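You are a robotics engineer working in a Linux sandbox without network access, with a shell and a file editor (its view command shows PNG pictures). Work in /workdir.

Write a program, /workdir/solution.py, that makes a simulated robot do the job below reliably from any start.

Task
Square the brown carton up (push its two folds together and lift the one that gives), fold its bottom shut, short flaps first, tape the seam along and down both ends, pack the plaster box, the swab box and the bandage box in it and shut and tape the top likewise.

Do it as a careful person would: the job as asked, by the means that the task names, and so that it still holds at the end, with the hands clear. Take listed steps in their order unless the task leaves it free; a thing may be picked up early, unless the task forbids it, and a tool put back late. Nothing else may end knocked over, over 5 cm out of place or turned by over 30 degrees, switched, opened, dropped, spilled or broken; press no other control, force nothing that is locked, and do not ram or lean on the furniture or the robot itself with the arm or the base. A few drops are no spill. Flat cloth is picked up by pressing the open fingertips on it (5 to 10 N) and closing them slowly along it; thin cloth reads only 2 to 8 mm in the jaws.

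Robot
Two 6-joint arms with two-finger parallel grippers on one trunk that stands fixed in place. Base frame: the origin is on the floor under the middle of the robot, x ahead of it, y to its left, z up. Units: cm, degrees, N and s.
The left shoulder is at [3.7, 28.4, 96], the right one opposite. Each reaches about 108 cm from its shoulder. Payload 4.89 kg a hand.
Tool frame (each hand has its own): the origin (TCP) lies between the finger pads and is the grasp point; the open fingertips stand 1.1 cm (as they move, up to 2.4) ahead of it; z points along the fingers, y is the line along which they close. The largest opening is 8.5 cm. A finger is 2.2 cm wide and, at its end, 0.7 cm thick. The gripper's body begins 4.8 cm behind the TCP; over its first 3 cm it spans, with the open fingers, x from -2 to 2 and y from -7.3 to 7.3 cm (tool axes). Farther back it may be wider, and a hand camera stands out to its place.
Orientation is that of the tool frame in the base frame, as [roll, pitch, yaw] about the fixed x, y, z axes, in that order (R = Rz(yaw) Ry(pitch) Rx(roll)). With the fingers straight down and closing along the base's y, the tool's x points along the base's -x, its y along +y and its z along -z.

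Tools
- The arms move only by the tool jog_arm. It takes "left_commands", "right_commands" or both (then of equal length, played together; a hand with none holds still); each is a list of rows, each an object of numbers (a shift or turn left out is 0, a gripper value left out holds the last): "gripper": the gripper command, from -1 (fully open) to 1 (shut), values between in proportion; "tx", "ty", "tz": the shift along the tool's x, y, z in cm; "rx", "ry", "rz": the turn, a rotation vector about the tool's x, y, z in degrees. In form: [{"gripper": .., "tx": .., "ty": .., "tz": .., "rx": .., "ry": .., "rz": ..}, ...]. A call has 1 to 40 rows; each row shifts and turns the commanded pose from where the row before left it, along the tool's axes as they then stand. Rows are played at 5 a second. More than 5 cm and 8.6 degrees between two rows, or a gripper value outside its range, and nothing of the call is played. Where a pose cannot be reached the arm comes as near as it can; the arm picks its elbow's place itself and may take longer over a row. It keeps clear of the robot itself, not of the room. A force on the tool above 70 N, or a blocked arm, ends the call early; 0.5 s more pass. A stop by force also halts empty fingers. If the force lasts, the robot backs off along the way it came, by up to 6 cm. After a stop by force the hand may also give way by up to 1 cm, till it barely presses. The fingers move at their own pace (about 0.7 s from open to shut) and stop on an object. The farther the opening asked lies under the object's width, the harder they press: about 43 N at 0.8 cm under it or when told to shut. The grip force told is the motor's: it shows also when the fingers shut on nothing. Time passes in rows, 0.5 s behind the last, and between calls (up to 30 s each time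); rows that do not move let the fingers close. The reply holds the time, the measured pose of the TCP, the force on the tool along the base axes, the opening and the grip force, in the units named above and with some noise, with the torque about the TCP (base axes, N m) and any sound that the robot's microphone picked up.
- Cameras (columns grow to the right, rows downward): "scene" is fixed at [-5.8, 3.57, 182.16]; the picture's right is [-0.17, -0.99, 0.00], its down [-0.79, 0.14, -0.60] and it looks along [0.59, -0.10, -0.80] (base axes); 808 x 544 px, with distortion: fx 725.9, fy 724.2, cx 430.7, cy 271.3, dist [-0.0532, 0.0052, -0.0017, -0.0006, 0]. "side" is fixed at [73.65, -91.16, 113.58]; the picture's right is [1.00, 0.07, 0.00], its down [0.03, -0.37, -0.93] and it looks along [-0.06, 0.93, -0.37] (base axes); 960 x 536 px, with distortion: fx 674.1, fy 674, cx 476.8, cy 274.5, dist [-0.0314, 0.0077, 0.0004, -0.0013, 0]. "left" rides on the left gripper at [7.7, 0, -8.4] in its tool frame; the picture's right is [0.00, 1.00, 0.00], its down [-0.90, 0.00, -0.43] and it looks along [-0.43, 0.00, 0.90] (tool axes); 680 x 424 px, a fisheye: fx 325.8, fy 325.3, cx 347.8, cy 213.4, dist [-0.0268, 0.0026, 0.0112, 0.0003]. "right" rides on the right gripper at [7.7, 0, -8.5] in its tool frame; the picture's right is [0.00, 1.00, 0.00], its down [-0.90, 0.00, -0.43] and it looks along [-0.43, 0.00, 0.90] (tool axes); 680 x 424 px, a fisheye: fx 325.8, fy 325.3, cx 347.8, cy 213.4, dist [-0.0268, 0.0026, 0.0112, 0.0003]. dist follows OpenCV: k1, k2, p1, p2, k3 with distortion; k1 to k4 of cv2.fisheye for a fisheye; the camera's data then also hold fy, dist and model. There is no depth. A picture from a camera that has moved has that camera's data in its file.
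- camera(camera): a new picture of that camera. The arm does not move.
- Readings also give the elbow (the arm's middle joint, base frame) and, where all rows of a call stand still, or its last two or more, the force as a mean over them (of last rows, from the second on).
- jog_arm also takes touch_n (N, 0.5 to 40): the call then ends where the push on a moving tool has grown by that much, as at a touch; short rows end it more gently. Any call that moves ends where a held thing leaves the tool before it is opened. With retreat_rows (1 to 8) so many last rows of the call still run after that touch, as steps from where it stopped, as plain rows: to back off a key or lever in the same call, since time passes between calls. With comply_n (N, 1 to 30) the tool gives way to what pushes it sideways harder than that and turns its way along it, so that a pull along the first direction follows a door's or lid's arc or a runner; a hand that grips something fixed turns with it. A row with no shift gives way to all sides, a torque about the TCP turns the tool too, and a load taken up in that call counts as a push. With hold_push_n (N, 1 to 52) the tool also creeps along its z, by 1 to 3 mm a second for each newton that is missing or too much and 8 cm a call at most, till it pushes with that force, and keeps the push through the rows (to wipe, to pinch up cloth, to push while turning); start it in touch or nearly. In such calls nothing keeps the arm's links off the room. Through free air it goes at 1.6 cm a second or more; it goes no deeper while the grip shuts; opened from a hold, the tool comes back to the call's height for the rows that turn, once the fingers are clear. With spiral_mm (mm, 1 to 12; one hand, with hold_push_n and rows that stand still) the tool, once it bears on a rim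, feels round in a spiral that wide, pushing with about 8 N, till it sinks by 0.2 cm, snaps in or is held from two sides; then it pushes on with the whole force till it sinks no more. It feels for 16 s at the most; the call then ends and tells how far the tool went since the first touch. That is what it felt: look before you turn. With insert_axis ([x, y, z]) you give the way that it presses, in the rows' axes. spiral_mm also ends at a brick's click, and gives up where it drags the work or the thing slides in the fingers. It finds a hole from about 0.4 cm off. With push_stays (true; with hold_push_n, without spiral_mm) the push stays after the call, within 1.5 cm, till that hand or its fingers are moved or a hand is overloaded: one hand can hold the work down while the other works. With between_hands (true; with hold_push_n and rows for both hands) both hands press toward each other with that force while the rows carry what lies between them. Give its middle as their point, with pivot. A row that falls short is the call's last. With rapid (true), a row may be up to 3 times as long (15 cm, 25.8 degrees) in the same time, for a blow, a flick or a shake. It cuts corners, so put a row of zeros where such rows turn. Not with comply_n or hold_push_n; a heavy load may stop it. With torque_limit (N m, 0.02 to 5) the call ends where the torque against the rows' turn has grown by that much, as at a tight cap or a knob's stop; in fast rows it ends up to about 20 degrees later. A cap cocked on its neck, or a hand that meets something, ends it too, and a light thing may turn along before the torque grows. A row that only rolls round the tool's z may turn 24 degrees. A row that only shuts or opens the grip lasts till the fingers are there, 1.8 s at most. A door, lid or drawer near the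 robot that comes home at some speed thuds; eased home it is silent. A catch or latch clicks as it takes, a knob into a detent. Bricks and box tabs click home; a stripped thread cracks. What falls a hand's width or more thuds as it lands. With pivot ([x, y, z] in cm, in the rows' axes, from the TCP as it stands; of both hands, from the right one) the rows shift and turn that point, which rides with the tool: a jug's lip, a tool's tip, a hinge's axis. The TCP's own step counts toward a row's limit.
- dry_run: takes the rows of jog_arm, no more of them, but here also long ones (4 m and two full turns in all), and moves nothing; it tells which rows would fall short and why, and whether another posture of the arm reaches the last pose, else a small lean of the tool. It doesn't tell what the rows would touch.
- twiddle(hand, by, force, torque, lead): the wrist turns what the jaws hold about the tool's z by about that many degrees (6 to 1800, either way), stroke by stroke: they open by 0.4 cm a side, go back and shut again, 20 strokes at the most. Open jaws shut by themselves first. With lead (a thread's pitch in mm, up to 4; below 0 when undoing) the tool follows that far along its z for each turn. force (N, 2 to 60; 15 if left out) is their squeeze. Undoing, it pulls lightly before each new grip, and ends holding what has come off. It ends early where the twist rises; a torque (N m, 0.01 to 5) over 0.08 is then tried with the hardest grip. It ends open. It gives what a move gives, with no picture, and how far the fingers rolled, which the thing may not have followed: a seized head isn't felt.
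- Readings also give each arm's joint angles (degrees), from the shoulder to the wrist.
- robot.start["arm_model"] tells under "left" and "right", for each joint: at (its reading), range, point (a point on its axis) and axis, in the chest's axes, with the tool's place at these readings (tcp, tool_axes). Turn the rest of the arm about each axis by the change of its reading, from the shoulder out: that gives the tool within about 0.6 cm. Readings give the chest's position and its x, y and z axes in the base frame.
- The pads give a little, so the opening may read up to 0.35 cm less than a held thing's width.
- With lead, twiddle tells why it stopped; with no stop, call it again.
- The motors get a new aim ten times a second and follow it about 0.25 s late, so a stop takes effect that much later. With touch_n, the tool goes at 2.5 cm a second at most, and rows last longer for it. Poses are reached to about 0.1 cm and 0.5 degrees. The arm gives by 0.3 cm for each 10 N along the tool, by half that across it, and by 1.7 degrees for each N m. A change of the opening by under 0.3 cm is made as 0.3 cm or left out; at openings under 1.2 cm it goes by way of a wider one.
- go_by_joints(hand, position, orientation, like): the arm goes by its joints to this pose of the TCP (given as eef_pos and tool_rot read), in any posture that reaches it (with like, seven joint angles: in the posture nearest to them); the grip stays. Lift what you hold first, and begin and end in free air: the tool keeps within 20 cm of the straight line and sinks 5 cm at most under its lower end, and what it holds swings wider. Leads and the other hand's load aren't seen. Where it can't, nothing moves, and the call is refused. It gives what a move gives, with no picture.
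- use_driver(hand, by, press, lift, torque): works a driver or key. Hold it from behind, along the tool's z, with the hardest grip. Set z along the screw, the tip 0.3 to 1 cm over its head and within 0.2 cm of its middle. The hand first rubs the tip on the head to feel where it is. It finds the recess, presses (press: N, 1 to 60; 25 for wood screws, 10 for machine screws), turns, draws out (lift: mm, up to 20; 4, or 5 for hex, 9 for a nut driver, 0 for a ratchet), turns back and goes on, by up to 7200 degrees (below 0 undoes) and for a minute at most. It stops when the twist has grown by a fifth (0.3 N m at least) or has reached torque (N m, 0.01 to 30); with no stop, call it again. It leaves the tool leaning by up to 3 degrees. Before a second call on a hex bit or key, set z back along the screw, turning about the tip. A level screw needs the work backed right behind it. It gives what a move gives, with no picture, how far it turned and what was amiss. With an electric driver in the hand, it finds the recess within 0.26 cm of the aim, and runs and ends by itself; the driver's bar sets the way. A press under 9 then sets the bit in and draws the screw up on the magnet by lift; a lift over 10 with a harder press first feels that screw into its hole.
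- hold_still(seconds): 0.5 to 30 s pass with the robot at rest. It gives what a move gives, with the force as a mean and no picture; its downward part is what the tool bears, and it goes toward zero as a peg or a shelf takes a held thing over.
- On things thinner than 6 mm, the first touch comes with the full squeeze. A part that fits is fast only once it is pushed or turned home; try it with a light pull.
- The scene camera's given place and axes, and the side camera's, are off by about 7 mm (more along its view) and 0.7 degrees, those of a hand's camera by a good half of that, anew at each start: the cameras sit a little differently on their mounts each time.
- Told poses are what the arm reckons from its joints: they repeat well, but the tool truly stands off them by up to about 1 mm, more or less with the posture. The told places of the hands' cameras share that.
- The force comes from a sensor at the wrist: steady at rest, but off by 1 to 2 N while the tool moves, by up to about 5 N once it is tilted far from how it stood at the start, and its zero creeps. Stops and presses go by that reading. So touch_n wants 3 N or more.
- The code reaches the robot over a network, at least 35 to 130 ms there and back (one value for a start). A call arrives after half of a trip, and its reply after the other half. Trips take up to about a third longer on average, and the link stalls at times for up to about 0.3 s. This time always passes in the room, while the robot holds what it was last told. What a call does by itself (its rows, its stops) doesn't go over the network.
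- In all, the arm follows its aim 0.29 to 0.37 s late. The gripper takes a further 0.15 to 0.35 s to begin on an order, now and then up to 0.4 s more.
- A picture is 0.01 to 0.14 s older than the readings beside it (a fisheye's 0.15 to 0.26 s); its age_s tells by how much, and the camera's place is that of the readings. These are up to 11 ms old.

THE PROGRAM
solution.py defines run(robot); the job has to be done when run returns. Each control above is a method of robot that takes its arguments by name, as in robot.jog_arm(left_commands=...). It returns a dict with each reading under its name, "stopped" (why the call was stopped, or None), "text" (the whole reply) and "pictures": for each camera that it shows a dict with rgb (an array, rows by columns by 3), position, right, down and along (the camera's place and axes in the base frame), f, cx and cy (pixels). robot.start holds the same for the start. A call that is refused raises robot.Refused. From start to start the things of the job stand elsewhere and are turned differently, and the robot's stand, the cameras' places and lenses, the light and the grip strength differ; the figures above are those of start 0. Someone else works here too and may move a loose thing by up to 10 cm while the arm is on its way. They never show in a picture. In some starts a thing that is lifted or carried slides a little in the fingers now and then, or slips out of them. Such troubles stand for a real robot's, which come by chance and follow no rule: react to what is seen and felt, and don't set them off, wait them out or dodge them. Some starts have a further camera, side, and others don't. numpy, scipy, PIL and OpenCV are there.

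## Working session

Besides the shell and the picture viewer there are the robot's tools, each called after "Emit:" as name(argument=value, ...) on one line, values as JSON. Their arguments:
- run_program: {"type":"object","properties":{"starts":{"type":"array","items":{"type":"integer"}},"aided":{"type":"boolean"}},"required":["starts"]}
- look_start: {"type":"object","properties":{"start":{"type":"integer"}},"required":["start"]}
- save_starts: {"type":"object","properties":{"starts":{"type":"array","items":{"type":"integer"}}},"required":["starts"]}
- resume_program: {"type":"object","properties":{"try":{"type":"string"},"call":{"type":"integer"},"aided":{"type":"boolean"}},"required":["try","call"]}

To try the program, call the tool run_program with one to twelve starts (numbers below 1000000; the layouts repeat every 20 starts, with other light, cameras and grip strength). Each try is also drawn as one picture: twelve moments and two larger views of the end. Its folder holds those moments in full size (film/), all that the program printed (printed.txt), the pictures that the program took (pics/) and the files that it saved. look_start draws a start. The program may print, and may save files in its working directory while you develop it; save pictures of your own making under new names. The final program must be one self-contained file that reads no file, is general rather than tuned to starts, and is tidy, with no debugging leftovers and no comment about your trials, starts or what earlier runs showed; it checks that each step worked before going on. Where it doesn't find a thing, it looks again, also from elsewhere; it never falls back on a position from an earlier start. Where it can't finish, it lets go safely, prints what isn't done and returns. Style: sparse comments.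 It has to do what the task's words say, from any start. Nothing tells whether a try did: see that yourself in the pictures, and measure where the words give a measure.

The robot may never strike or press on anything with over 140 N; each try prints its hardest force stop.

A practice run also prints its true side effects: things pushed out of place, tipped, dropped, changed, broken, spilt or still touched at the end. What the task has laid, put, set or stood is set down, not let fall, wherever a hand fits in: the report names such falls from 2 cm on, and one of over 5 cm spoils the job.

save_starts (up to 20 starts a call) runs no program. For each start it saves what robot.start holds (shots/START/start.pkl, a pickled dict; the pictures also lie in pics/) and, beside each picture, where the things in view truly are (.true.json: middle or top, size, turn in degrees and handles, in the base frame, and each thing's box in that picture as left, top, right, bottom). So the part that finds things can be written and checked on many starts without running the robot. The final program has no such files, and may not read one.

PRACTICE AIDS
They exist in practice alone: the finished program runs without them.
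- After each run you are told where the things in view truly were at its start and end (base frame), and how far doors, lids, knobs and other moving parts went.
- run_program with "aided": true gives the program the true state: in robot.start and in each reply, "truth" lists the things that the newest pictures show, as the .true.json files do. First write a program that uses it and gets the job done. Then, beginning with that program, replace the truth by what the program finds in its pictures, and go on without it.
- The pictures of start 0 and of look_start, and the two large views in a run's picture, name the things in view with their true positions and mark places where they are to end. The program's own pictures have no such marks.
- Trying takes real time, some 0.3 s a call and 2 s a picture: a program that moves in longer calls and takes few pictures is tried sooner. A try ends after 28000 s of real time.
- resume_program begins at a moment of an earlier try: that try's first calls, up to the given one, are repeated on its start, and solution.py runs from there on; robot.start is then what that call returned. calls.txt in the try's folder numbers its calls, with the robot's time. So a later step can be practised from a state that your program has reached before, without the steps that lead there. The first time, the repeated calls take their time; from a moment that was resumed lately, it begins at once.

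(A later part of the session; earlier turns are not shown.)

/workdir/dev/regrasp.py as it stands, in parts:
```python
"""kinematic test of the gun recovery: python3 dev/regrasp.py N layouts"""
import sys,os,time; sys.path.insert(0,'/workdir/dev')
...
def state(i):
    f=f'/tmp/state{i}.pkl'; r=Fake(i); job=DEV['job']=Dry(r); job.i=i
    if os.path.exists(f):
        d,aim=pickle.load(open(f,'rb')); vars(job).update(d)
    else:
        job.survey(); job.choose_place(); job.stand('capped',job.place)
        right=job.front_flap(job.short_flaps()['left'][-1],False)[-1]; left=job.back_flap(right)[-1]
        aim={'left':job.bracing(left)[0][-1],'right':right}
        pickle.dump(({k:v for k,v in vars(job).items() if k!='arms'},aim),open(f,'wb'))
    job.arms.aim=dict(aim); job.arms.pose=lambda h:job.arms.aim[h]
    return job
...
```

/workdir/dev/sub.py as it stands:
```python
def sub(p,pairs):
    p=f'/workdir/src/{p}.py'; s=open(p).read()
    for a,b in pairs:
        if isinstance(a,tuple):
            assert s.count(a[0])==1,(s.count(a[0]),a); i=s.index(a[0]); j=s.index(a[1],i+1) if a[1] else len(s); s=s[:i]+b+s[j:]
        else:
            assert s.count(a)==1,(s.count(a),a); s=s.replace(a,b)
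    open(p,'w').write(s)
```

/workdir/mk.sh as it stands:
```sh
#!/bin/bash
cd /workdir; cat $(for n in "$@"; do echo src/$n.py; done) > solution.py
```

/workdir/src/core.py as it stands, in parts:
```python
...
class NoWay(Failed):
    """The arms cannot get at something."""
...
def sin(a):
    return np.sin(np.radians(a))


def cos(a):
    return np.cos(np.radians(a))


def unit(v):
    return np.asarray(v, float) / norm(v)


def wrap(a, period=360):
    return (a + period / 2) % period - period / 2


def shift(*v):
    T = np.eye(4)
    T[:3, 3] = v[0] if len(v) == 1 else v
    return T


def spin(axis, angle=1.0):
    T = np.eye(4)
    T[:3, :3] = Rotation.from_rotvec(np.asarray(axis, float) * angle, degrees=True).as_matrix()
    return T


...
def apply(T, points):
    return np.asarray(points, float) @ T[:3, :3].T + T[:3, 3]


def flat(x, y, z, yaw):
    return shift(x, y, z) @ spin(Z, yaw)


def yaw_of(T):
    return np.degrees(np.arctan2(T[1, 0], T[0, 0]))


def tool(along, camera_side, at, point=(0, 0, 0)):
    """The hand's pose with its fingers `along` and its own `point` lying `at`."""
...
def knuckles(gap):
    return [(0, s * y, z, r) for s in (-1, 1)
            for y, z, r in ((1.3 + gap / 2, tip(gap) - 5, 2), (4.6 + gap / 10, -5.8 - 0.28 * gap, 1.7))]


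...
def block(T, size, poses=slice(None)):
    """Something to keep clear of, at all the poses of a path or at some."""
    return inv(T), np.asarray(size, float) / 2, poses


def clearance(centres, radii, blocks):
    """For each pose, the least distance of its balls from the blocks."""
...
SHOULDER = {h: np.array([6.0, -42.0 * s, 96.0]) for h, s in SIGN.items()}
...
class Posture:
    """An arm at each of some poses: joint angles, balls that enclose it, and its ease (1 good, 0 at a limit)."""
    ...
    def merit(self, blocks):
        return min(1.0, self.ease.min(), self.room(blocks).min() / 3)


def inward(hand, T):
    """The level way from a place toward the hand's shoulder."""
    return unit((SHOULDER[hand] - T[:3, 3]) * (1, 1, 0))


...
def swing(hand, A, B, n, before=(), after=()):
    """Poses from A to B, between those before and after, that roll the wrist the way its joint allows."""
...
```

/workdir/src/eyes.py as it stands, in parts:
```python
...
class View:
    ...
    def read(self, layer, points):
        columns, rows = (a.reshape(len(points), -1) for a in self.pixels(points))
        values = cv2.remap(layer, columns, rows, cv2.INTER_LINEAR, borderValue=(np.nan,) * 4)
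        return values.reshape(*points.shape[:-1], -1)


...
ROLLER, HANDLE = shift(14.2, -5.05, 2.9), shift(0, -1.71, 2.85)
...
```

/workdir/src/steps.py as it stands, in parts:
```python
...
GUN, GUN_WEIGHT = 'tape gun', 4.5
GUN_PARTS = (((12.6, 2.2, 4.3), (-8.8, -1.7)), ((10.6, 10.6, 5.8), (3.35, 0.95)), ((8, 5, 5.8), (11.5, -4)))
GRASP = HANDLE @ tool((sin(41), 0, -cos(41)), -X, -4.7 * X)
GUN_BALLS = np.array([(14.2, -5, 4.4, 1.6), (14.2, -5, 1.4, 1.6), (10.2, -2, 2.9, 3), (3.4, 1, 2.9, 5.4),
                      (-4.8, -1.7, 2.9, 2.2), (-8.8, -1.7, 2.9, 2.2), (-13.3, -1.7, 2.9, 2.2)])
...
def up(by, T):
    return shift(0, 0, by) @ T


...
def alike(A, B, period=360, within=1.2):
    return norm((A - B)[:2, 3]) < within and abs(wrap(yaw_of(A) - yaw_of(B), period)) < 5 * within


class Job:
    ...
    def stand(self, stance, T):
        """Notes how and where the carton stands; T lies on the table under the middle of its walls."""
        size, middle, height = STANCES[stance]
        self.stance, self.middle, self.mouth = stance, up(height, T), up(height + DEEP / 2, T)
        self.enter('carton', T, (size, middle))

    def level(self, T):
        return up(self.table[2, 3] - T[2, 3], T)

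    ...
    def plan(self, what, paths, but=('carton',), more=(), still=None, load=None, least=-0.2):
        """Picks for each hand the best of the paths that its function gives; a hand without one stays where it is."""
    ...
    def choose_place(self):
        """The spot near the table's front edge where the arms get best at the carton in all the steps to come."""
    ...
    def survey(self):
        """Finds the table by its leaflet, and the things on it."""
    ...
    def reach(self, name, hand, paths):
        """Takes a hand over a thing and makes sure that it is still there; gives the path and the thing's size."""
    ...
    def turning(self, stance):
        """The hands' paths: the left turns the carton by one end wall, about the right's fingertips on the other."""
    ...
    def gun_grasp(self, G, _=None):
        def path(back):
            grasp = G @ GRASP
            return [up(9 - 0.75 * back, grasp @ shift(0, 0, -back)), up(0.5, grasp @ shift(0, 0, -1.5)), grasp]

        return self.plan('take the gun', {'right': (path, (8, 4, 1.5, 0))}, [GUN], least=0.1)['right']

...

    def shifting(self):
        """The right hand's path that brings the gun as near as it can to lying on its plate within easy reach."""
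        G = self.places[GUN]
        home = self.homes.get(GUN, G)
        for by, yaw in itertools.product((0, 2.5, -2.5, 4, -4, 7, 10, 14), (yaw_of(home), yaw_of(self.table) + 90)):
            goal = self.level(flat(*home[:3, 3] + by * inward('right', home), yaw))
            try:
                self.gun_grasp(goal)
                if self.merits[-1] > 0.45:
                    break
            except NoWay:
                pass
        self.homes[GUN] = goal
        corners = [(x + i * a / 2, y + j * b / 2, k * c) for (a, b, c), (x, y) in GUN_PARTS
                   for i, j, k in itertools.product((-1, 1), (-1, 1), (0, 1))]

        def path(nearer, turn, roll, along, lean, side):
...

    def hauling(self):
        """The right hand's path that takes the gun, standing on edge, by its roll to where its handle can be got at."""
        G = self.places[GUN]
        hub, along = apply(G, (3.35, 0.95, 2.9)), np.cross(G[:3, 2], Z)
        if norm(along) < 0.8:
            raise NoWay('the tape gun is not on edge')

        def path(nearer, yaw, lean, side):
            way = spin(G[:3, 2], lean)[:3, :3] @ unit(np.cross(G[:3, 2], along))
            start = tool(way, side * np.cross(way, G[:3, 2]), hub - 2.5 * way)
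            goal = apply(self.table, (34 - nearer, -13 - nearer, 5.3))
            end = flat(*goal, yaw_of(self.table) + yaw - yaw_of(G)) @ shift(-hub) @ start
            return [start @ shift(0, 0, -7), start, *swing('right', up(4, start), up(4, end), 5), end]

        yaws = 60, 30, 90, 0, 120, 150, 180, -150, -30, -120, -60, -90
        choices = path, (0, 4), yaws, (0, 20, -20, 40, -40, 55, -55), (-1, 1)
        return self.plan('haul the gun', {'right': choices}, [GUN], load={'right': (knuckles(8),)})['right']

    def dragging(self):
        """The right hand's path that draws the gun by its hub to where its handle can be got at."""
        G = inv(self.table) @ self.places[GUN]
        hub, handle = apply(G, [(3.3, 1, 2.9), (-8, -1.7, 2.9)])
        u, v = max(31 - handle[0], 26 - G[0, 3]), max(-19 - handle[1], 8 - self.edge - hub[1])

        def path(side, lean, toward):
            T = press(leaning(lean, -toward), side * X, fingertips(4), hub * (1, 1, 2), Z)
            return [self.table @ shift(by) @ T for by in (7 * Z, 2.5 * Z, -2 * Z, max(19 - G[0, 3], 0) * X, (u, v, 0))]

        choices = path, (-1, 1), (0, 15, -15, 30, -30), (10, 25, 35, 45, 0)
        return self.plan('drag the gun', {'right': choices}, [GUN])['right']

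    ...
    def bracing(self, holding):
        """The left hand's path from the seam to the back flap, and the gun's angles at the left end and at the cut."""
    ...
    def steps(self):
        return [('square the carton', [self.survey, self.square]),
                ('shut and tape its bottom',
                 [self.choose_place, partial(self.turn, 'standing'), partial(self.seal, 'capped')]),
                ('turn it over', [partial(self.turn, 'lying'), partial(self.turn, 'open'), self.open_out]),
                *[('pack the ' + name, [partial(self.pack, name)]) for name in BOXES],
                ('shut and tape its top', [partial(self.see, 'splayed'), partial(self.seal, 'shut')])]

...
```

```bash
cd /workdir; cp -r src src_before_regrasp; python3 - <<'EOF'
exec(open('dev/sub.py').read())
sub('steps',[(('    def shifting(self):','    def hauling(self):'),'''    def gun_room(self, places):
        """The gap between the gun, lifted a little from each of these places, and the things around it."""
        centres = np.array([apply(up(4.5, G) @ GRASP, GUN_BALLS[:, :3]) for G in places])
        return clearance(centres, GUN_BALLS[:, 3], self.blocks(GUN))

    def berths(self, G):
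        """The free places on the table for the gun, turned as at G; those with the nearest handle come first."""
        places = [shift((apply(self.table, (u, v, 0)) - apply(G, HUB)) * (1, 1, 0)) @ G
                  for u in range(18, 40, 3) for v in np.arange(8 - self.edge, 0, 3)]
        return sorted(itertools.compress(places, self.gun_room(places) > 1.8),
                      key=lambda T: norm(apply(T, (-9, -1.7, 0)) - SHOULDER['right']))

    def handle_grasps(self, G, least):
        """The grasps on the handle that the right hand can get at, each with the tilt to set the gun down in."""
        blocks = self.blocks(GUN) + [block(G @ shift(*middle, size[2] / 2), size) for size, middle in GUN_PARTS[1:]]
        grasps = []
        for roll, tilt in (0, 0), (90, -35), (-90, 35), (180, -105), (-180, 105):
            tilt = shift(0, 0, 2.9) @ spin(X, tilt) @ shift(0, 0, -2.9)
            for along, lean, side in itertools.product((-7, -9.5, -12.5), (20, 0, 40, -20, 60, -40), (-1, 1)):
                grasp = HANDLE @ spin(X, roll) @ tool((sin(lean), 0, -cos(lean)), side * X, along * X)
                poses = G @ grasp @ shift(0, 0, -8), G @ grasp
                if (G @ spin(X, roll))[2, 2] > 0.35 and Posture('right', poses, (knuckles(6),)).merit(blocks) > least:
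                    grasps.append((grasp, up(-apply(tilt, GUN_CORNERS)[:, 2].min(), tilt)))
        return grasps

    def shifting(self):
        """The right hand's path that brings the gun as near as it can to lying on its plate within easy reach."""
        G = self.places[GUN]
        home = self.homes.get(GUN, G)
        for by, yaw in itertools.product((0, 2.5, -2.5, 4, -4, 7, 10, 14), (yaw_of(home), yaw_of(self.table) + 90)):
            goal = self.level(flat(*home[:3, 3] + by * inward('right', home), yaw))
            with suppress(NoWay):
                self.gun_grasp(goal)
                if self.merits[-1] > 0.45:
                    break
        self.homes[GUN] = goal
        grasps, room = self.handle_grasps(G, -0.1), min(self.gun_room([G])[0] - 0.5, 1)
        most = abs(wrap(yaw_of(G) - yaw_of(goal))) + 10 if G[2, 2] > 0.9 else 180
        turns = [turn for turn in sorted(range(-160, 181, 20), key=abs) if abs(turn) <= most]
        ends = [goal] + [T for turn in turns for T in self.berths(goal @ spin(Z, turn))[:7:3]]
        for least, end in itertools.product((0.1, -0.1), ends):
            ways = []
            for grasp, tilt in grasps if G[2, 2] < 0.9 or not alike(end, G, 360, 2) else ():
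                start, last = G @ grasp, end @ tilt @ grasp
                way = swing('right', up(4, start), up(4, last), 6)
                if self.gun_room([up(-4, T) @ inv(grasp) for T in way]).min() > room:
                    ways.append([start @ shift(0, 0, -8), start, *way, last])
            with suppress(NoWay):
                if ways:
                    return self.plan('shift the gun', {'right': (ways.__getitem__, range(len(ways)))}, [GUN],
                                     load={'right': (knuckles(6),)}, least=least)['right']
        raise NoWay('cannot get at the tape gun')

'''),
("hub, along = apply(G, (3.35, 0.95, 2.9)), np.cross(G[:3, 2], Z)","hub, along = apply(G, HUB), np.cross(G[:3, 2], Z)"),
('''        G = inv(self.table) @ self.places[GUN]
        hub, handle = apply(G, [(3.3, 1, 2.9), (-8, -1.7, 2.9)])
        u, v = max(31 - handle[0], 26 - G[0, 3]), max(-19 - handle[1], 8 - self.edge - hub[1])
''','''        G = self.places[GUN]
        berths = [T for T in self.berths(G) if not alike(T, G, 360, 2)]
        goal = next((T for least in (0.3, 0) for T in berths if self.handle_grasps(T, least)), None)
        if goal is None:
            raise NoWay('no place to drag the tape gun to')
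        hub, goal = (apply(inv(self.table) @ T, HUB) for T in (G, goal))
'''),
("for by in (7 * Z, 2.5 * Z, -2 * Z, max(19 - G[0, 3], 0) * X, (u, v, 0))]","for by in (7 * Z, 2.5 * Z, -2 * Z, max(21 - hub[0], 0) * X, goal - hub)]"),
("GRASP = HANDLE @ tool(","""GUN_CORNERS = [(x + i * a / 2, y + j * b / 2, k * c) for (a, b, c), (x, y) in GUN_PARTS
               for i, j, k in itertools.product((-1, 1), (-1, 1), (0, 1))]
HUB = 3.35, 0.95, 2.9
GRASP = HANDLE @ tool("""),
])
s=open('dev/regrasp.py').read()
s=s.replace("job.stand('capped',job.place)","job.stand('standing',job.place)").replace("        pickle.dump(({k:v","        job.stand('capped',job.place); pickle.dump(({k:v")
s=s.replace("job.survey(); job.choose_place();","job.survey(); job.choose_place(); job.turning('standing');")
open('dev/regrasp.py','w').write(s)
EOF
(V=1 timeout 560 python3 dev/regrasp.py 10 9 3 0 > /tmp/r1.txt 2>&1 &  V=1 timeout 560 python3 dev/regrasp.py 10 15 6 12 > /tmp/r2.txt 2>&1; wait); cat /tmp/r1.txt /tmp/r2.txt | cut -c1-150
```

```text
Traceback (most recent call last):
  File "/workdir/dev/regrasp.py", line 46, in <module>
    rng=np.random.default_rng(i); job=state(i); home=job.places[GUN]; t=time.time(); res=[]
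                                      ~~~~~^^^
  File "/workdir/dev/regrasp.py", line 11, in state
    job.survey(); job.choose_place(); job.turning('standing'); job.stand('standing',job.place)
                                      ~~~~~~~~~~~^^^^^^^^^^^^
  File "sol", line 1327, in turning
  File "/workdir/dev/sim.py", line 46, in plan
    return Job.plan(self,what,paths,but,more,still,load,**k)
           ~~~~~~~~^^^^^^^^^^^^^^^^^^^^^^^^^^^^^^^^^^^^^^^^^
  File "sol", line 918, in plan
NoWay: no way for the arms to turn the carton over
   15 (39 -7 124) stuck
15 [1, None, 2, 2, 0, 1, 1, 0, 0, 2] 1s
6 [1, 0, 0, 1, 0, 2, 1, 1, 1, 1] 1s
12 [1, 1, 0, 1, 0, 1, 1, 0, 0, 1] 1s
bad 1 hits 0 of 30
```

```bash
cd /workdir; rm /tmp/state*.pkl; python3 - <<'EOF'
s=open('dev/regrasp.py').read()
a=s.index("        job.survey(); job.choose_place()"); b=s.index("    job.arms.aim=dict(aim)")
s=s[:a]+'''        def stop(): raise KeyboardInterrupt
        job.tape=stop
        try: [p() for _,ps in job.steps() for p in ps]
        except KeyboardInterrupt: del job.tape
        aim=dict(job.arms.aim); aim['left']=job.bracing(aim['left'])[0][-1]
        pickle.dump(({k:v for k,v in vars(job).items() if k!='arms'},aim),open(f,'wb'))
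'''+s[b:]
open('dev/regrasp.py','w').write(s)
EOF
(V=1 timeout 570 python3 dev/regrasp.py 24 9 3 0 1 2 4 5 7 8 10 > /tmp/r1.txt 2>&1 &  V=1 timeout 570 python3 dev/regrasp.py 24 15 6 12 11 13 14 16 17 18 19 > /tmp/r2.txt 2>&1; wait); cat /tmp/r1.txt /tmp/r2.txt | cut -c1-150
```

```text
9 [0, 2, 1, 0, 1, 2, 1, 1, 0, 2, 1, 2, 0, 1, 0, 0, 0, 1, 1, 1, 2, 0, 0, 0] 2s
3 [2, 0, 1, 1, 1, 1, 0, 0, 0, 1, 1, 1, 1, 2, 0, 1, 2, 1, 0, 0, 0, 1, 1, 0] 2s
0 [1, 1, 2, 0, 1, 1, 1, 0, 1, 1, 0, 0, 2, 1, 1, 1, 0, 1, 1, 0, 0, 0, 0, 2] 2s
1 [1, 1, 1, 1, 0, 0, 1, 0, 0, 1, 0, 0, 0, 0, 1, 0, 1, 1, 0, 0, 0, 1, 1, 2] 1s
2 [0, 0, 1, 1, 0, 0, 1, 1, 0, 1, 0, 1, 0, 1, 1, 0, 1, 0, 2, 1, 1, 1, 1, 1] 1s
4 [1, 1, 0, 1, 1, 1, 1, 1, 1, 0, 0, 0, 0, 0, 0, 1, 1, 0, 1, 1, 1, 1, 1, 0] 1s
5 [1, 1, 1, 2, 1, 0, 2, 2, 2, 1, 1, 1, 0, 0, 1, 2, 1, 1, 0, 0, 1, 1, 0, 1] 2s
7 [0, 0, 1, 1, 1, 0, 1, 0, 0, 0, 0, 1, 0, 0, 1, 1, 1, 1, 1, 0, 1, 0, 0, 0] 1s
8 [1, 1, 0, 0, 1, 1, 1, 0, 0, 1, 0, 1, 1, 1, 1, 1, 0, 1, 1, 0, 1, 1, 0, 0] 2s
10 [0, 2, 0, 0, 1, 1, 0, 0, 1, 0, 1, 1, 1, 0, 1, 1, 1, 1, 1, 0, 1, 1, 1, 1] 2s
bad 0 hits 0 of 240
   15 (39 -7 124) stuck
15 [1, None, 2, 2, 0, 2, 1, 1, 1, 0, 0, 2, 1, 0, 0, 1, 1, 1, 0, 0, 0, 1, 1, 1] 2s
6 [1, 0, 0, 1, 0, 2, 0, 1, 0, 1, 0, 1, 2, 0, 1, 1, 0, 2, 0, 2, 1, 1, 0, 0] 2s
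12 [1, 1, 0, 1, 0, 1, 1, 0, 0, 1, 0, 1, 0, 2, 0, 1, 2, 2, 0, 1, 1, 2, 1, 1] 2s
11 [1, 0, 0, 1, 1, 0, 1, 1, 2, 1, 1, 1, 1, 0, 1, 1, 1, 1, 1, 0, 1, 1, 2, 0] 2s
13 [0, 0, 0, 0, 1, 1, 1, 1, 0, 1, 1, 0, 1, 0, 1, 1, 1, 1, 0, 0, 1, 0, 1, 1] 1s
14 [0, 0, 0, 1, 2, 0, 0, 0, 1, 1, 2, 1, 0, 1, 0, 1, 1, 1, 1, 0, 1, 1, 1, 0] 1s
16 [1, 1, 2, 0, 2, 1, 1, 1, 1, 2, 1, 0, 0, 1, 1, 1, 0, 1, 0, 1, 0, 1, 0, 1] 2s
   17 (31 -5 -124) d (22 -18 -124) s (19 -24 29) s (34 -15 89)
17 [0, 1, 0, 1, 2, 0, 1, 0, 1, 1, 0, 1, 1, 1, 0, 1, 1, 1, 1, 1, 0, 2, 3, 1] 2s
18 [1, 0, 2, 2, 2, 2, 1, 0, 1, 1, 0, 1, 2, 2, 1, 1, 2, 0, 1, 0, 0, 0, 0, 0] 3s
19 [0, 1, 2, 0, 1, 2, 1, 1, 0, 1, 0, 0, 1, 1, 1, 1, 0, 1, 1, 1, 0, 0, 1, 1] 2s
bad 1 hits 0 of 240
```

```bash
cd /workdir; sed -i 's/choices = path, (-1, 1), (0, 15, -15, 30, -30), (10, 25, 35, 45, 0)/choices = path, (-1, 1), (0, 15, -15, 30, -30, -45), (10, 25, 35, 45, 0)/' src/steps.py; export TILT='[90,-90,180]'; (V=1 timeout 570 python3 dev/regrasp.py 24 9 3 0 1 2 4 5 7 8 10 > /tmp/r1.txt 2>&1 &  V=1 timeout 570 python3 dev/regrasp.py 24 15 6 12 11 13 14 16 17 18 19 > /tmp/r2.txt 2>&1; wait); cat /tmp/r1.txt /tmp/r2.txt | grep -vE "^[0-9]+ \[" | cut -c1-150
```

```text
   9 (36 -4 -170 t180) d (21 -22 -170 t180) s (27 -25 6 t90) s (19 -25 66)
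   9 (25 -13 -157 t90) h (34 -18 -150 t90) h (34 -18 -150 t90) h (34 -18 -150 t90) h (34 -18 -150 t90)
   9 (28 -4 -148 t90) h (33 -14 180 t90) h (31 -13 -150 t90) s (19 -25 26)
   9 (35 -20 -158 t90) h (34 -18 -150 t90) h (34 -18 -150 t90) h (34 -18 -150 t90) h (34 -18 -150 t90)
   9 (17 -3 -132 t90) h (33 -14 -180 t90) h (31 -13 -150 t90) s (19 -25 26)
   9 (34 -22 155 t90) h (37 -16 180 t90) h (37 -16 180 t90) h (37 -16 180 t90) h (37 -16 180 t90)
   9 (29 -11 -84 t180) d (19 -18 -84 t180) s (18 -26 46 t90) s (33 -6 86)
   9 (33 -24 -44 t180) d (16 -18 -44 t180) s (20 -25 146 t90) s (18 -25 106)
   0 (31 -18 -165 t90) h (31 -21 150 t90) h (31 -21 150 t90) h (31 -21 150 t90) h (31 -21 150 t90)
   0 (32 -15 -131 t90) h (31 -21 150 t90) h (31 -21 150 t90) h (31 -21 150 t90) h (31 -21 150 t90)
   0 (33 -12 -68 t90) h (37 -10 180 t90) h (37 -10 180 t90) h (37 -10 180 t90) h (37 -10 180 t90)
   0 (35 -19 -161 t90) h (31 -21 150 t90) h (31 -21 150 t90) h (31 -21 150 t90) h (31 -21 150 t90)
   2 (36 -10 -34 t180) d (19 -19 -34 t180) s (22 -25 91 t90) s (35 -8 91)
/workdir/dev/regrasp.py:28: RuntimeWarning: invalid value encountered in arccos
  out.append('(%.0f %.0f %.0f%s)'%(*D[:2,3],yaw_of(D),'' if G[2,2]>.9 else ' t%.0f'%np.degrees(np.arccos(G[2,2]))))
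   5 (40 -10 -96 t90) h (38 -12 -120 t90) h (38 -14 -150 t90) h (38 -14 -150 t90) h (38 -14 -150 t90)
   5 (21 -5 -157 t90) h (33 -20 180 t90) h (38 -14 -150 t90) h (38 -14 -150 t90) h (38 -14 -150 t90)
   5 (32 -5 -98 t90) h (33 -9 -120 t90) h (33 -14 -180 t90) s (17 -25 41) s (33 -10 101)
   5 (37 -5 -173 t180) d (24 -22 -173 t180) s (31 -26 21 t90) s (21 -24 101)
   5 (36 -16 162 t90) h (31 -21 150 t90) h (31 -21 150 t90) h (31 -21 150 t90) h (31 -21 150 t90)
   7 (37 -9 -133 t90) h (37 -16 180 t90) h (37 -16 180 t90) h (37 -16 180 t90) h (37 -16 180 t90)
   7 (38 -12 -115 t90) h (37 -16 -180 t90) h (37 -16 -180 t90) h (37 -16 -180 t90) h (37 -16 180 t90)
   8 (39 -10 -88 t180) d (19 -18 -88 t180) s (20 -26 61 t90) s (33 -9 81)
   10 (39 -6 -58 t180) d (17 -18 -58 t180) s (20 -26 69 t90) s (35 -11 89)
   10 (21 -5 -155 t90) h (37 -16 -180 t90) h (37 -16 180 t90) h (37 -16 180 t90) h (37 -16 180 t90)
bad 13 hits 0 of 240
/workdir/dev/regrasp.py:28: RuntimeWarning: invalid value encountered in arccos
  out.append('(%.0f %.0f %.0f%s)'%(*D[:2,3],yaw_of(D),'' if G[2,2]>.9 else ' t%.0f'%np.degrees(np.arccos(G[2,2]))))
   15 (37 -15 -97 t180) d (19 -18 -97 t180) s (19 -26 56 t90) s (34 -6 76)
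   15 (21 -9 -153 t90) h (33 -20 180 t90) h (33 -20 180 t90) h (33 -20 180 t90) h (33 -20 180 t90)
   15 (36 -15 134 t180) d (20 -24 134 t180) s (35 -7 76 t90) s (34 -6 76)
   15 (36 -11 120 t180) d (19 -25 120 t180) s (35 -7 76 t90) s (34 -6 76)
   6 (34 -12 -142 t90) h (35 -9 -150 t90) h (35 -9 -150 t90) h (35 -9 -150 t90) h (35 -9 -150 t90)
   6 (39 -18 142 t180) d (23 -24 142 t180) s (21 -25 83 t90) s (34 -5 83)
   6 (37 -10 -37 t180) d (16 -19 -37 t180) s (26 -25 143 t90) s (18 -25 103)
   6 (40 -6 -159 t90) h (35 -9 -150 t90) h (35 -9 -150 t90) h (35 -9 -150 t90) h (35 -9 -150 t90)
   12 (26 -14 154 t90) h (37 -16 180 t90) h (37 -16 180 t90) h (31 -21 150 t90) s (20 -24 140)
   12 (39 -4 137 t180) d (23 -24 137 t180) s (35 -7 80 t90) s (34 -7 80)
   12 (37 -15 -101 t90) h (38 -14 -150 t90) h (38 -14 -150 t90) h (38 -14 -150 t90) h (38 -14 -150 t90)
   12 (33 -3 -151 t180) d (21 -20 -151 t180) s (29 -26 60 t90) s (34 -7 80)
   12 (37 -3 -93 t180) d (19 -18 -93 t180) s (20 -26 60 t90) s (34 -7 80)
   12 (19 -3 -128 t90) h (35 -9 -150 t90) h (35 -9 -150 t90) h (35 -9 -150 t90) h (35 -9 -150 t90)
   11 (36 -11 -69 t180) d (18 -18 -69 t180) s (17 -25 107 t90) s (33 -10 107)
   14 (29 -8 -157 t90) h (37 -16 180 t90) h (37 -16 180 t90) h (37 -16 180 t90) h (37 -16 180 t90)
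   14 (38 -7 172 t90) h (35 -17 150 t90) h (35 -17 150 t90) h (35 -17 150 t90) h (35 -17 150 t90)
   14 (34 -14 -39 t180) d (16 -18 -39 t180) s (21 -25 80 t90) s (35 -12 100)
   16 (37 -5 -164 t180) d (21 -21 -164 t180) s (26 -26 69 t90) s (35 -10 89)
   16 (40 -9 -121 t180) d (21 -19 -121 t180) s (20 -26 69 t90) s (35 -10 89)
   16 (37 -4 166 t180) d (24 -23 166 t180) s (22 -25 89 t90) s (35 -10 89)
   16 (30 -11 -159 t90) h (37 -16 180 t90) h (37 -16 180 t90) h (37 -16 180 t90) h (37 -16 180 t90)
   17 (38 -14 -86 t180) d (19 -18 -86 t180) s (23 -25 109 t90) s (32 -15 89)
   17 (31 -5 -124 t180) d (21 -19 -124 t180) s (20 -26 69 t90) s (35 -15 89)
   18 (38 -4 161 t180) d (24 -23 161 t180) s (20 -26 70 t90) s (35 -9 90)
   18 (30 -10 -135 t90) h (33 -20 180 t90) h (33 -20 180 t90) h (33 -20 180 t90) h (33 -20 180 t90)
   18 (30 -7 -177 t90) h (33 -14 180 t90) s (16 -25 30) s (19 -25 90)
   18 (38 -21 -45 t180) d (16 -18 -45 t180) s (21 -26 10 t90) s (19 -25 70)
   18 (33 -21 -174 t90) h (33 -20 -180 t90) h (33 -20 180 t90) h (33 -20 180 t90) h (33 -20 180 t90)
   19 (38 -4 -23 t180) d (21 -19 -23 t180) s (20 -26 70 t90) s (35 -10 90)
   19 (26 -9 -138 t90) h (37 -16 180 t90) h (37 -16 180 t90) h (37 -16 180 t90) h (37 -16 180 t90)
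   19 (39 -11 124 t180) d (19 -25 124 t180) s (22 -25 90 t90) s (35 -10 90)
bad 11 hits 0 of 240
```

```bash
cd /workdir; python3 - <<'EOF'
exec(open('dev/sub.py').read())
sub('steps',[
('''    def berths(self, G):
        """The free places on the table for the gun, turned as at G; those with the nearest handle come first."""''',
'''    def berths(self, G, margin):
        """The free places for the gun, turned as at G, this far from the table's edge; the nearest handles first."""'''),
("np.arange(8 - self.edge, 0, 3)]","np.arange(margin - self.edge, 0, 3)]"),
("berths = [T for T in self.berths(G) if not","berths = [T for T in self.berths(G, 8) if not"),
('''    def shifting(self):
''','''    def moving_gun(self, grasps, ends, gap):
        """The right hand's path that takes the gun, by one of the grasps, to the first of the ends that it gets to."""
        G = self.places[GUN]
        room = min(self.gun_room([G])[0] - 0.5, 1)
        for least, end in itertools.product((0.1, -0.1), ends):
            ways = []
            for grasp, tilt in grasps:
                start, last = G @ grasp, end @ tilt @ grasp
                way = swing('right', up(4, start), up(4, last), 6)
                if self.gun_room([up(-4, T) @ inv(grasp) for T in way]).min() > room:
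                    ways.append([start @ shift(0, 0, -8), start, *way, last])
            with suppress(NoWay):
                if ways:
                    return self.plan('shift the gun', {'right': (ways.__getitem__, range(len(ways)))}, [GUN],
                                     load={'right': (knuckles(gap),)}, least=least)['right']
        raise NoWay('cannot get at the tape gun')

    def shifting(self):
'''),
(("        grasps, room = self.handle_grasps(G, -0.1)","    def dragging(self):"),
'''        lying = G[2, 2] > 0.9
        most = abs(wrap(yaw_of(G) - yaw_of(goal))) + 10 if lying else 180
        turns = [turn for turn in sorted(range(-160, 181, 20), key=abs) if abs(turn) <= most]
        ends = [goal] + [T for turn in turns for T in self.berths(goal @ spin(Z, turn), 8 if lying else 14)[:7:3]]
        return self.moving_gun(self.handle_grasps(G, -0.1), [T for T in ends if not (lying and alike(T, G, 360, 2))], 6)

    def hauling(self):
        """The right hand's path that takes the gun, standing on edge, by its roll to where its handle can be got at."""
        G = self.places[GUN]
        axle, along = G[:3, 2], np.cross(G[:3, 2], Z)
        if norm(along) < 0.8:
            raise NoWay('the tape gun is not on edge')
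        ways = [spin(axle, lean)[:3, :3] @ unit(np.cross(axle, along)) for lean in (0, 20, -20, 40, -40, 55, -55)]
        grasps = [(inv(G) @ tool(way, side * np.cross(way, axle), apply(G, HUB) - 2.5 * way), np.eye(4))
                  for way in ways for side in (-1, 1)]
        turns = yaw_of(self.table) - yaw_of(G) + np.array([60, 30, 90, 0, 120, 150, 180, -150, -30, -120, -60, -90])
        ends = [T for turn in turns for T in self.berths(spin(Z, turn) @ G, 12)[:7:3] if self.handle_grasps(T, 0.1)]
        return self.moving_gun(grasps, ends, 8)

'''),
])
EOF
export TILT='[90,-90,180,90,0]'; (V=1 timeout 570 python3 dev/regrasp.py 30 9 3 0 1 2 4 5 7 8 10 > /tmp/r1.txt 2>&1 &  V=1 timeout 570 python3 dev/regrasp.py 30 15 6 12 11 13 14 16 17 18 19 > /tmp/r2.txt 2>&1; wait); cat /tmp/r1.txt /tmp/r2.txt | grep -E "bad|stuck|HIT|(\) . \(.*){4}|Error" | cut -c1-150; grep -hE "^[0-9]+ \[" /tmp/r1.txt | head -3
```

```text
   9 (29 -11 -84 t180) d (19 -18 -84 t180) s (21 -19 6 t90) s (22 -19 26) s (19 -25 86)
   9 (29 -10 -64 t180) d (17 -18 -64 t180) s (21 -19 6 t90) s (22 -19 26) s (19 -25 86)
   5 (24 -24 -29 t90) s (25 -16 121) HIT
bad 0 hits 1 of 300
   15 (31 -5 -0 t90) stuck
   12 (39 -4 137 t90) stuck
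bad 2 hits 0 of 300
9 [1, 2, 3, 2, 0, 1, 2, 2, 2, 0, 2, 2, 4, 1, 0, 1, 1, 4, 1, 0, 1, 1, 2, 2, 0, 1, 1, 3, 2, 2] 21s
3 [2, 1, 2, 1, 1, 1, 1, 2, 1, 1, 2, 1, 2, 1, 1, 2, 1, 2, 1, 0, 1, 1, 2, 1, 0, 1, 1, 2, 1, 0] 6s
0 [2, 1, 2, 3, 0, 1, 1, 2, 1, 1, 2, 2, 2, 1, 2, 1, 1, 2, 1, 1, 2, 1, 2, 3, 2, 2, 2, 2, 1, 1] 19s
```

```bash
cd /workdir; (timeout 570 python3 dev/sim.py 0 1 2 3 4 5 6 7 8 9 > /tmp/s1.txt 2>&1 & timeout 570 python3 dev/sim.py 10 11 12 13 14 15 16 17 18 19 > /tmp/s2.txt 2>&1; wait); cat /tmp/s1.txt /tmp/s2.txt | cut -c1-200; ./mk.sh core eyes steps dev t1 t11; cat src/t1.py
```

```text
0 rows 1962 ease 0.45 1.02 room 3.6 2.1 apart 4.5 | ROOM None 0.83 | PLACE 0.38 [-11.  -20.1] 0
1 rows 1956 ease 1.12 1.13 room 0.7 2.1 apart 4.5 | ROOM None 0.71 | PLACE 0.33 [ -5.  -18.3] 10 | route -0.42
2 rows 1960 ease 1.64 1.11 room 1.4 2.1 apart 4.5 | ROOM [ 3. -3.] 0.5 | ROOM None 0.7 | PLACE 0.4 [ -8.  -20.1] 0
3 rows 2170 ease 1.28 0.25 room 0.9 0.9 apart 3.6 | ROOM [ 6.4 -2.1] 0.46 | ROOM None 0.66 | PLACE 0.16 [ -8.  -14.4] 48 | route -0.84 | take the gun -0.77  | take the gun -0.77  | take the gun -0.28 
4 rows 1963 ease 0.63 1.04 room 1.7 2.1 apart 2.5 | ROOM None 0.47 | square the carton 0.27  | square the carton 0.27  | PLACE 0.43 [ -8.  -18.3] 10 | route -0.25
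5 rows 1980 ease 0.43 0.70 room 2.4 2.1 apart 2.1 | ROOM None 0.83 | PLACE 0.25 [ -5.  -20.1] 0 | hold the carton from behind 0.25 
6 rows 1924 ease 0.88 0.96 room 3.5 2.1 apart 4.4 | ROOM None 1.2 | PLACE 0.4 [ -8.  -20.1] 0
7 rows 2011 ease 1.40 1.02 room 3.3 2.1 apart 4.5 | ROOM [-3.  0.] 0.55 | ROOM None 0.75 | PLACE 0.34 [ -8.  -18.3] 10
8 rows 1993 ease 0.92 1.21 room 3.8 2.1 apart 4.5 | ROOM [-6.   0.6] 0.78 | ROOM None 0.98 | PLACE 0.4 [ -8.  -20.1] 0
9 rows 2184 ease 0.52 0.56 room 2.9 2.0 apart 3.3 | ROOM [-6.4 -1.9] 0.74 | ROOM None 0.94 | PLACE 0.4 [ -8.  -20.1] 0 | take the gun -0.26  | take the gun -0.26  | take the gun -0.56 
10 rows 1936 ease 1.57 0.93 room 3.0 2.1 apart 4.5 | ROOM None 0.83 | PLACE 0.44 [ -5.  -18.3] 10
11 rows 1954 ease 0.95 1.39 room 0.9 2.1 apart 2.5 | ROOM None 0.7 | PLACE 0.33 [-11.  -20.1] 0 | route -0.32 | route -0.33 | pack the bandage box 0.36 
12 rows 2001 ease 1.00 0.85 room 3.7 2.1 apart 4.3 | ROOM [-0.3 -3. ] 0.76 | ROOM None 0.96 | PLACE 0.4 [ -8.  -20.1] 0
13 rows 1908 ease 1.69 1.00 room 1.5 2.1 apart 4.5 | ROOM None 0.83 | PLACE 0.4 [ -8.  -20.1] 0
14 rows 1993 ease 1.45 0.83 room 2.3 2.1 apart 4.5 | ROOM [-5.9  0.9] 0.49 | ROOM None 0.69 | PLACE 0.38 [-11.  -20.1] 0
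15 rows 2040 ease 0.78 1.06 room 4.4 2.1 apart 4.5 | ROOM [-3.  -0.4] 0.6 | ROOM None 0.8 | PLACE 0.38 [-11.  -20.1] 0
16 rows 1921 ease 0.87 0.68 room 3.8 2.1 apart 4.5 | ROOM None 0.83 | PLACE 0.4 [ -8.  -20.1] 0
17 rows 1977 ease 1.31 0.24 room 3.2 2.6 apart 1.9 | ROOM None 0.44 | square the carton 0.24  | square the carton 0.24  | PLACE 0.41 [ -5.  -20.1] 0
18 rows 2010 ease 0.31 0.64 room 3.0 2.1 apart 3.7 | ROOM [-0. -3.] 0.84 | ROOM None 1.04 | PLACE 0.4 [ -8.  -20.1] 0
19 rows 2029 ease 1.12 1.12 room 3.4 2.1 apart 4.3 | ROOM [-6.   0.7] 0.47 | ROOM None 0.67 | PLACE 0.4 [ -8.  -20.1] 0


plain_run, plain_init, plain_give_up = run, Job.__init__, Job.give_up


def init(job, robot):
    DEV['job'] = job
    plain_init(job, robot)


def give_up(job):
    probe('failed', cams=['scene', 'left', 'right'])
    note('FAILED')
    plain_give_up(job)


Job.__init__, Job.give_up = init, give_up


def run(robot):
    plain_run(robot)
    print(DEV['job'].arms.last['time'], DEV['job'].stance)
```

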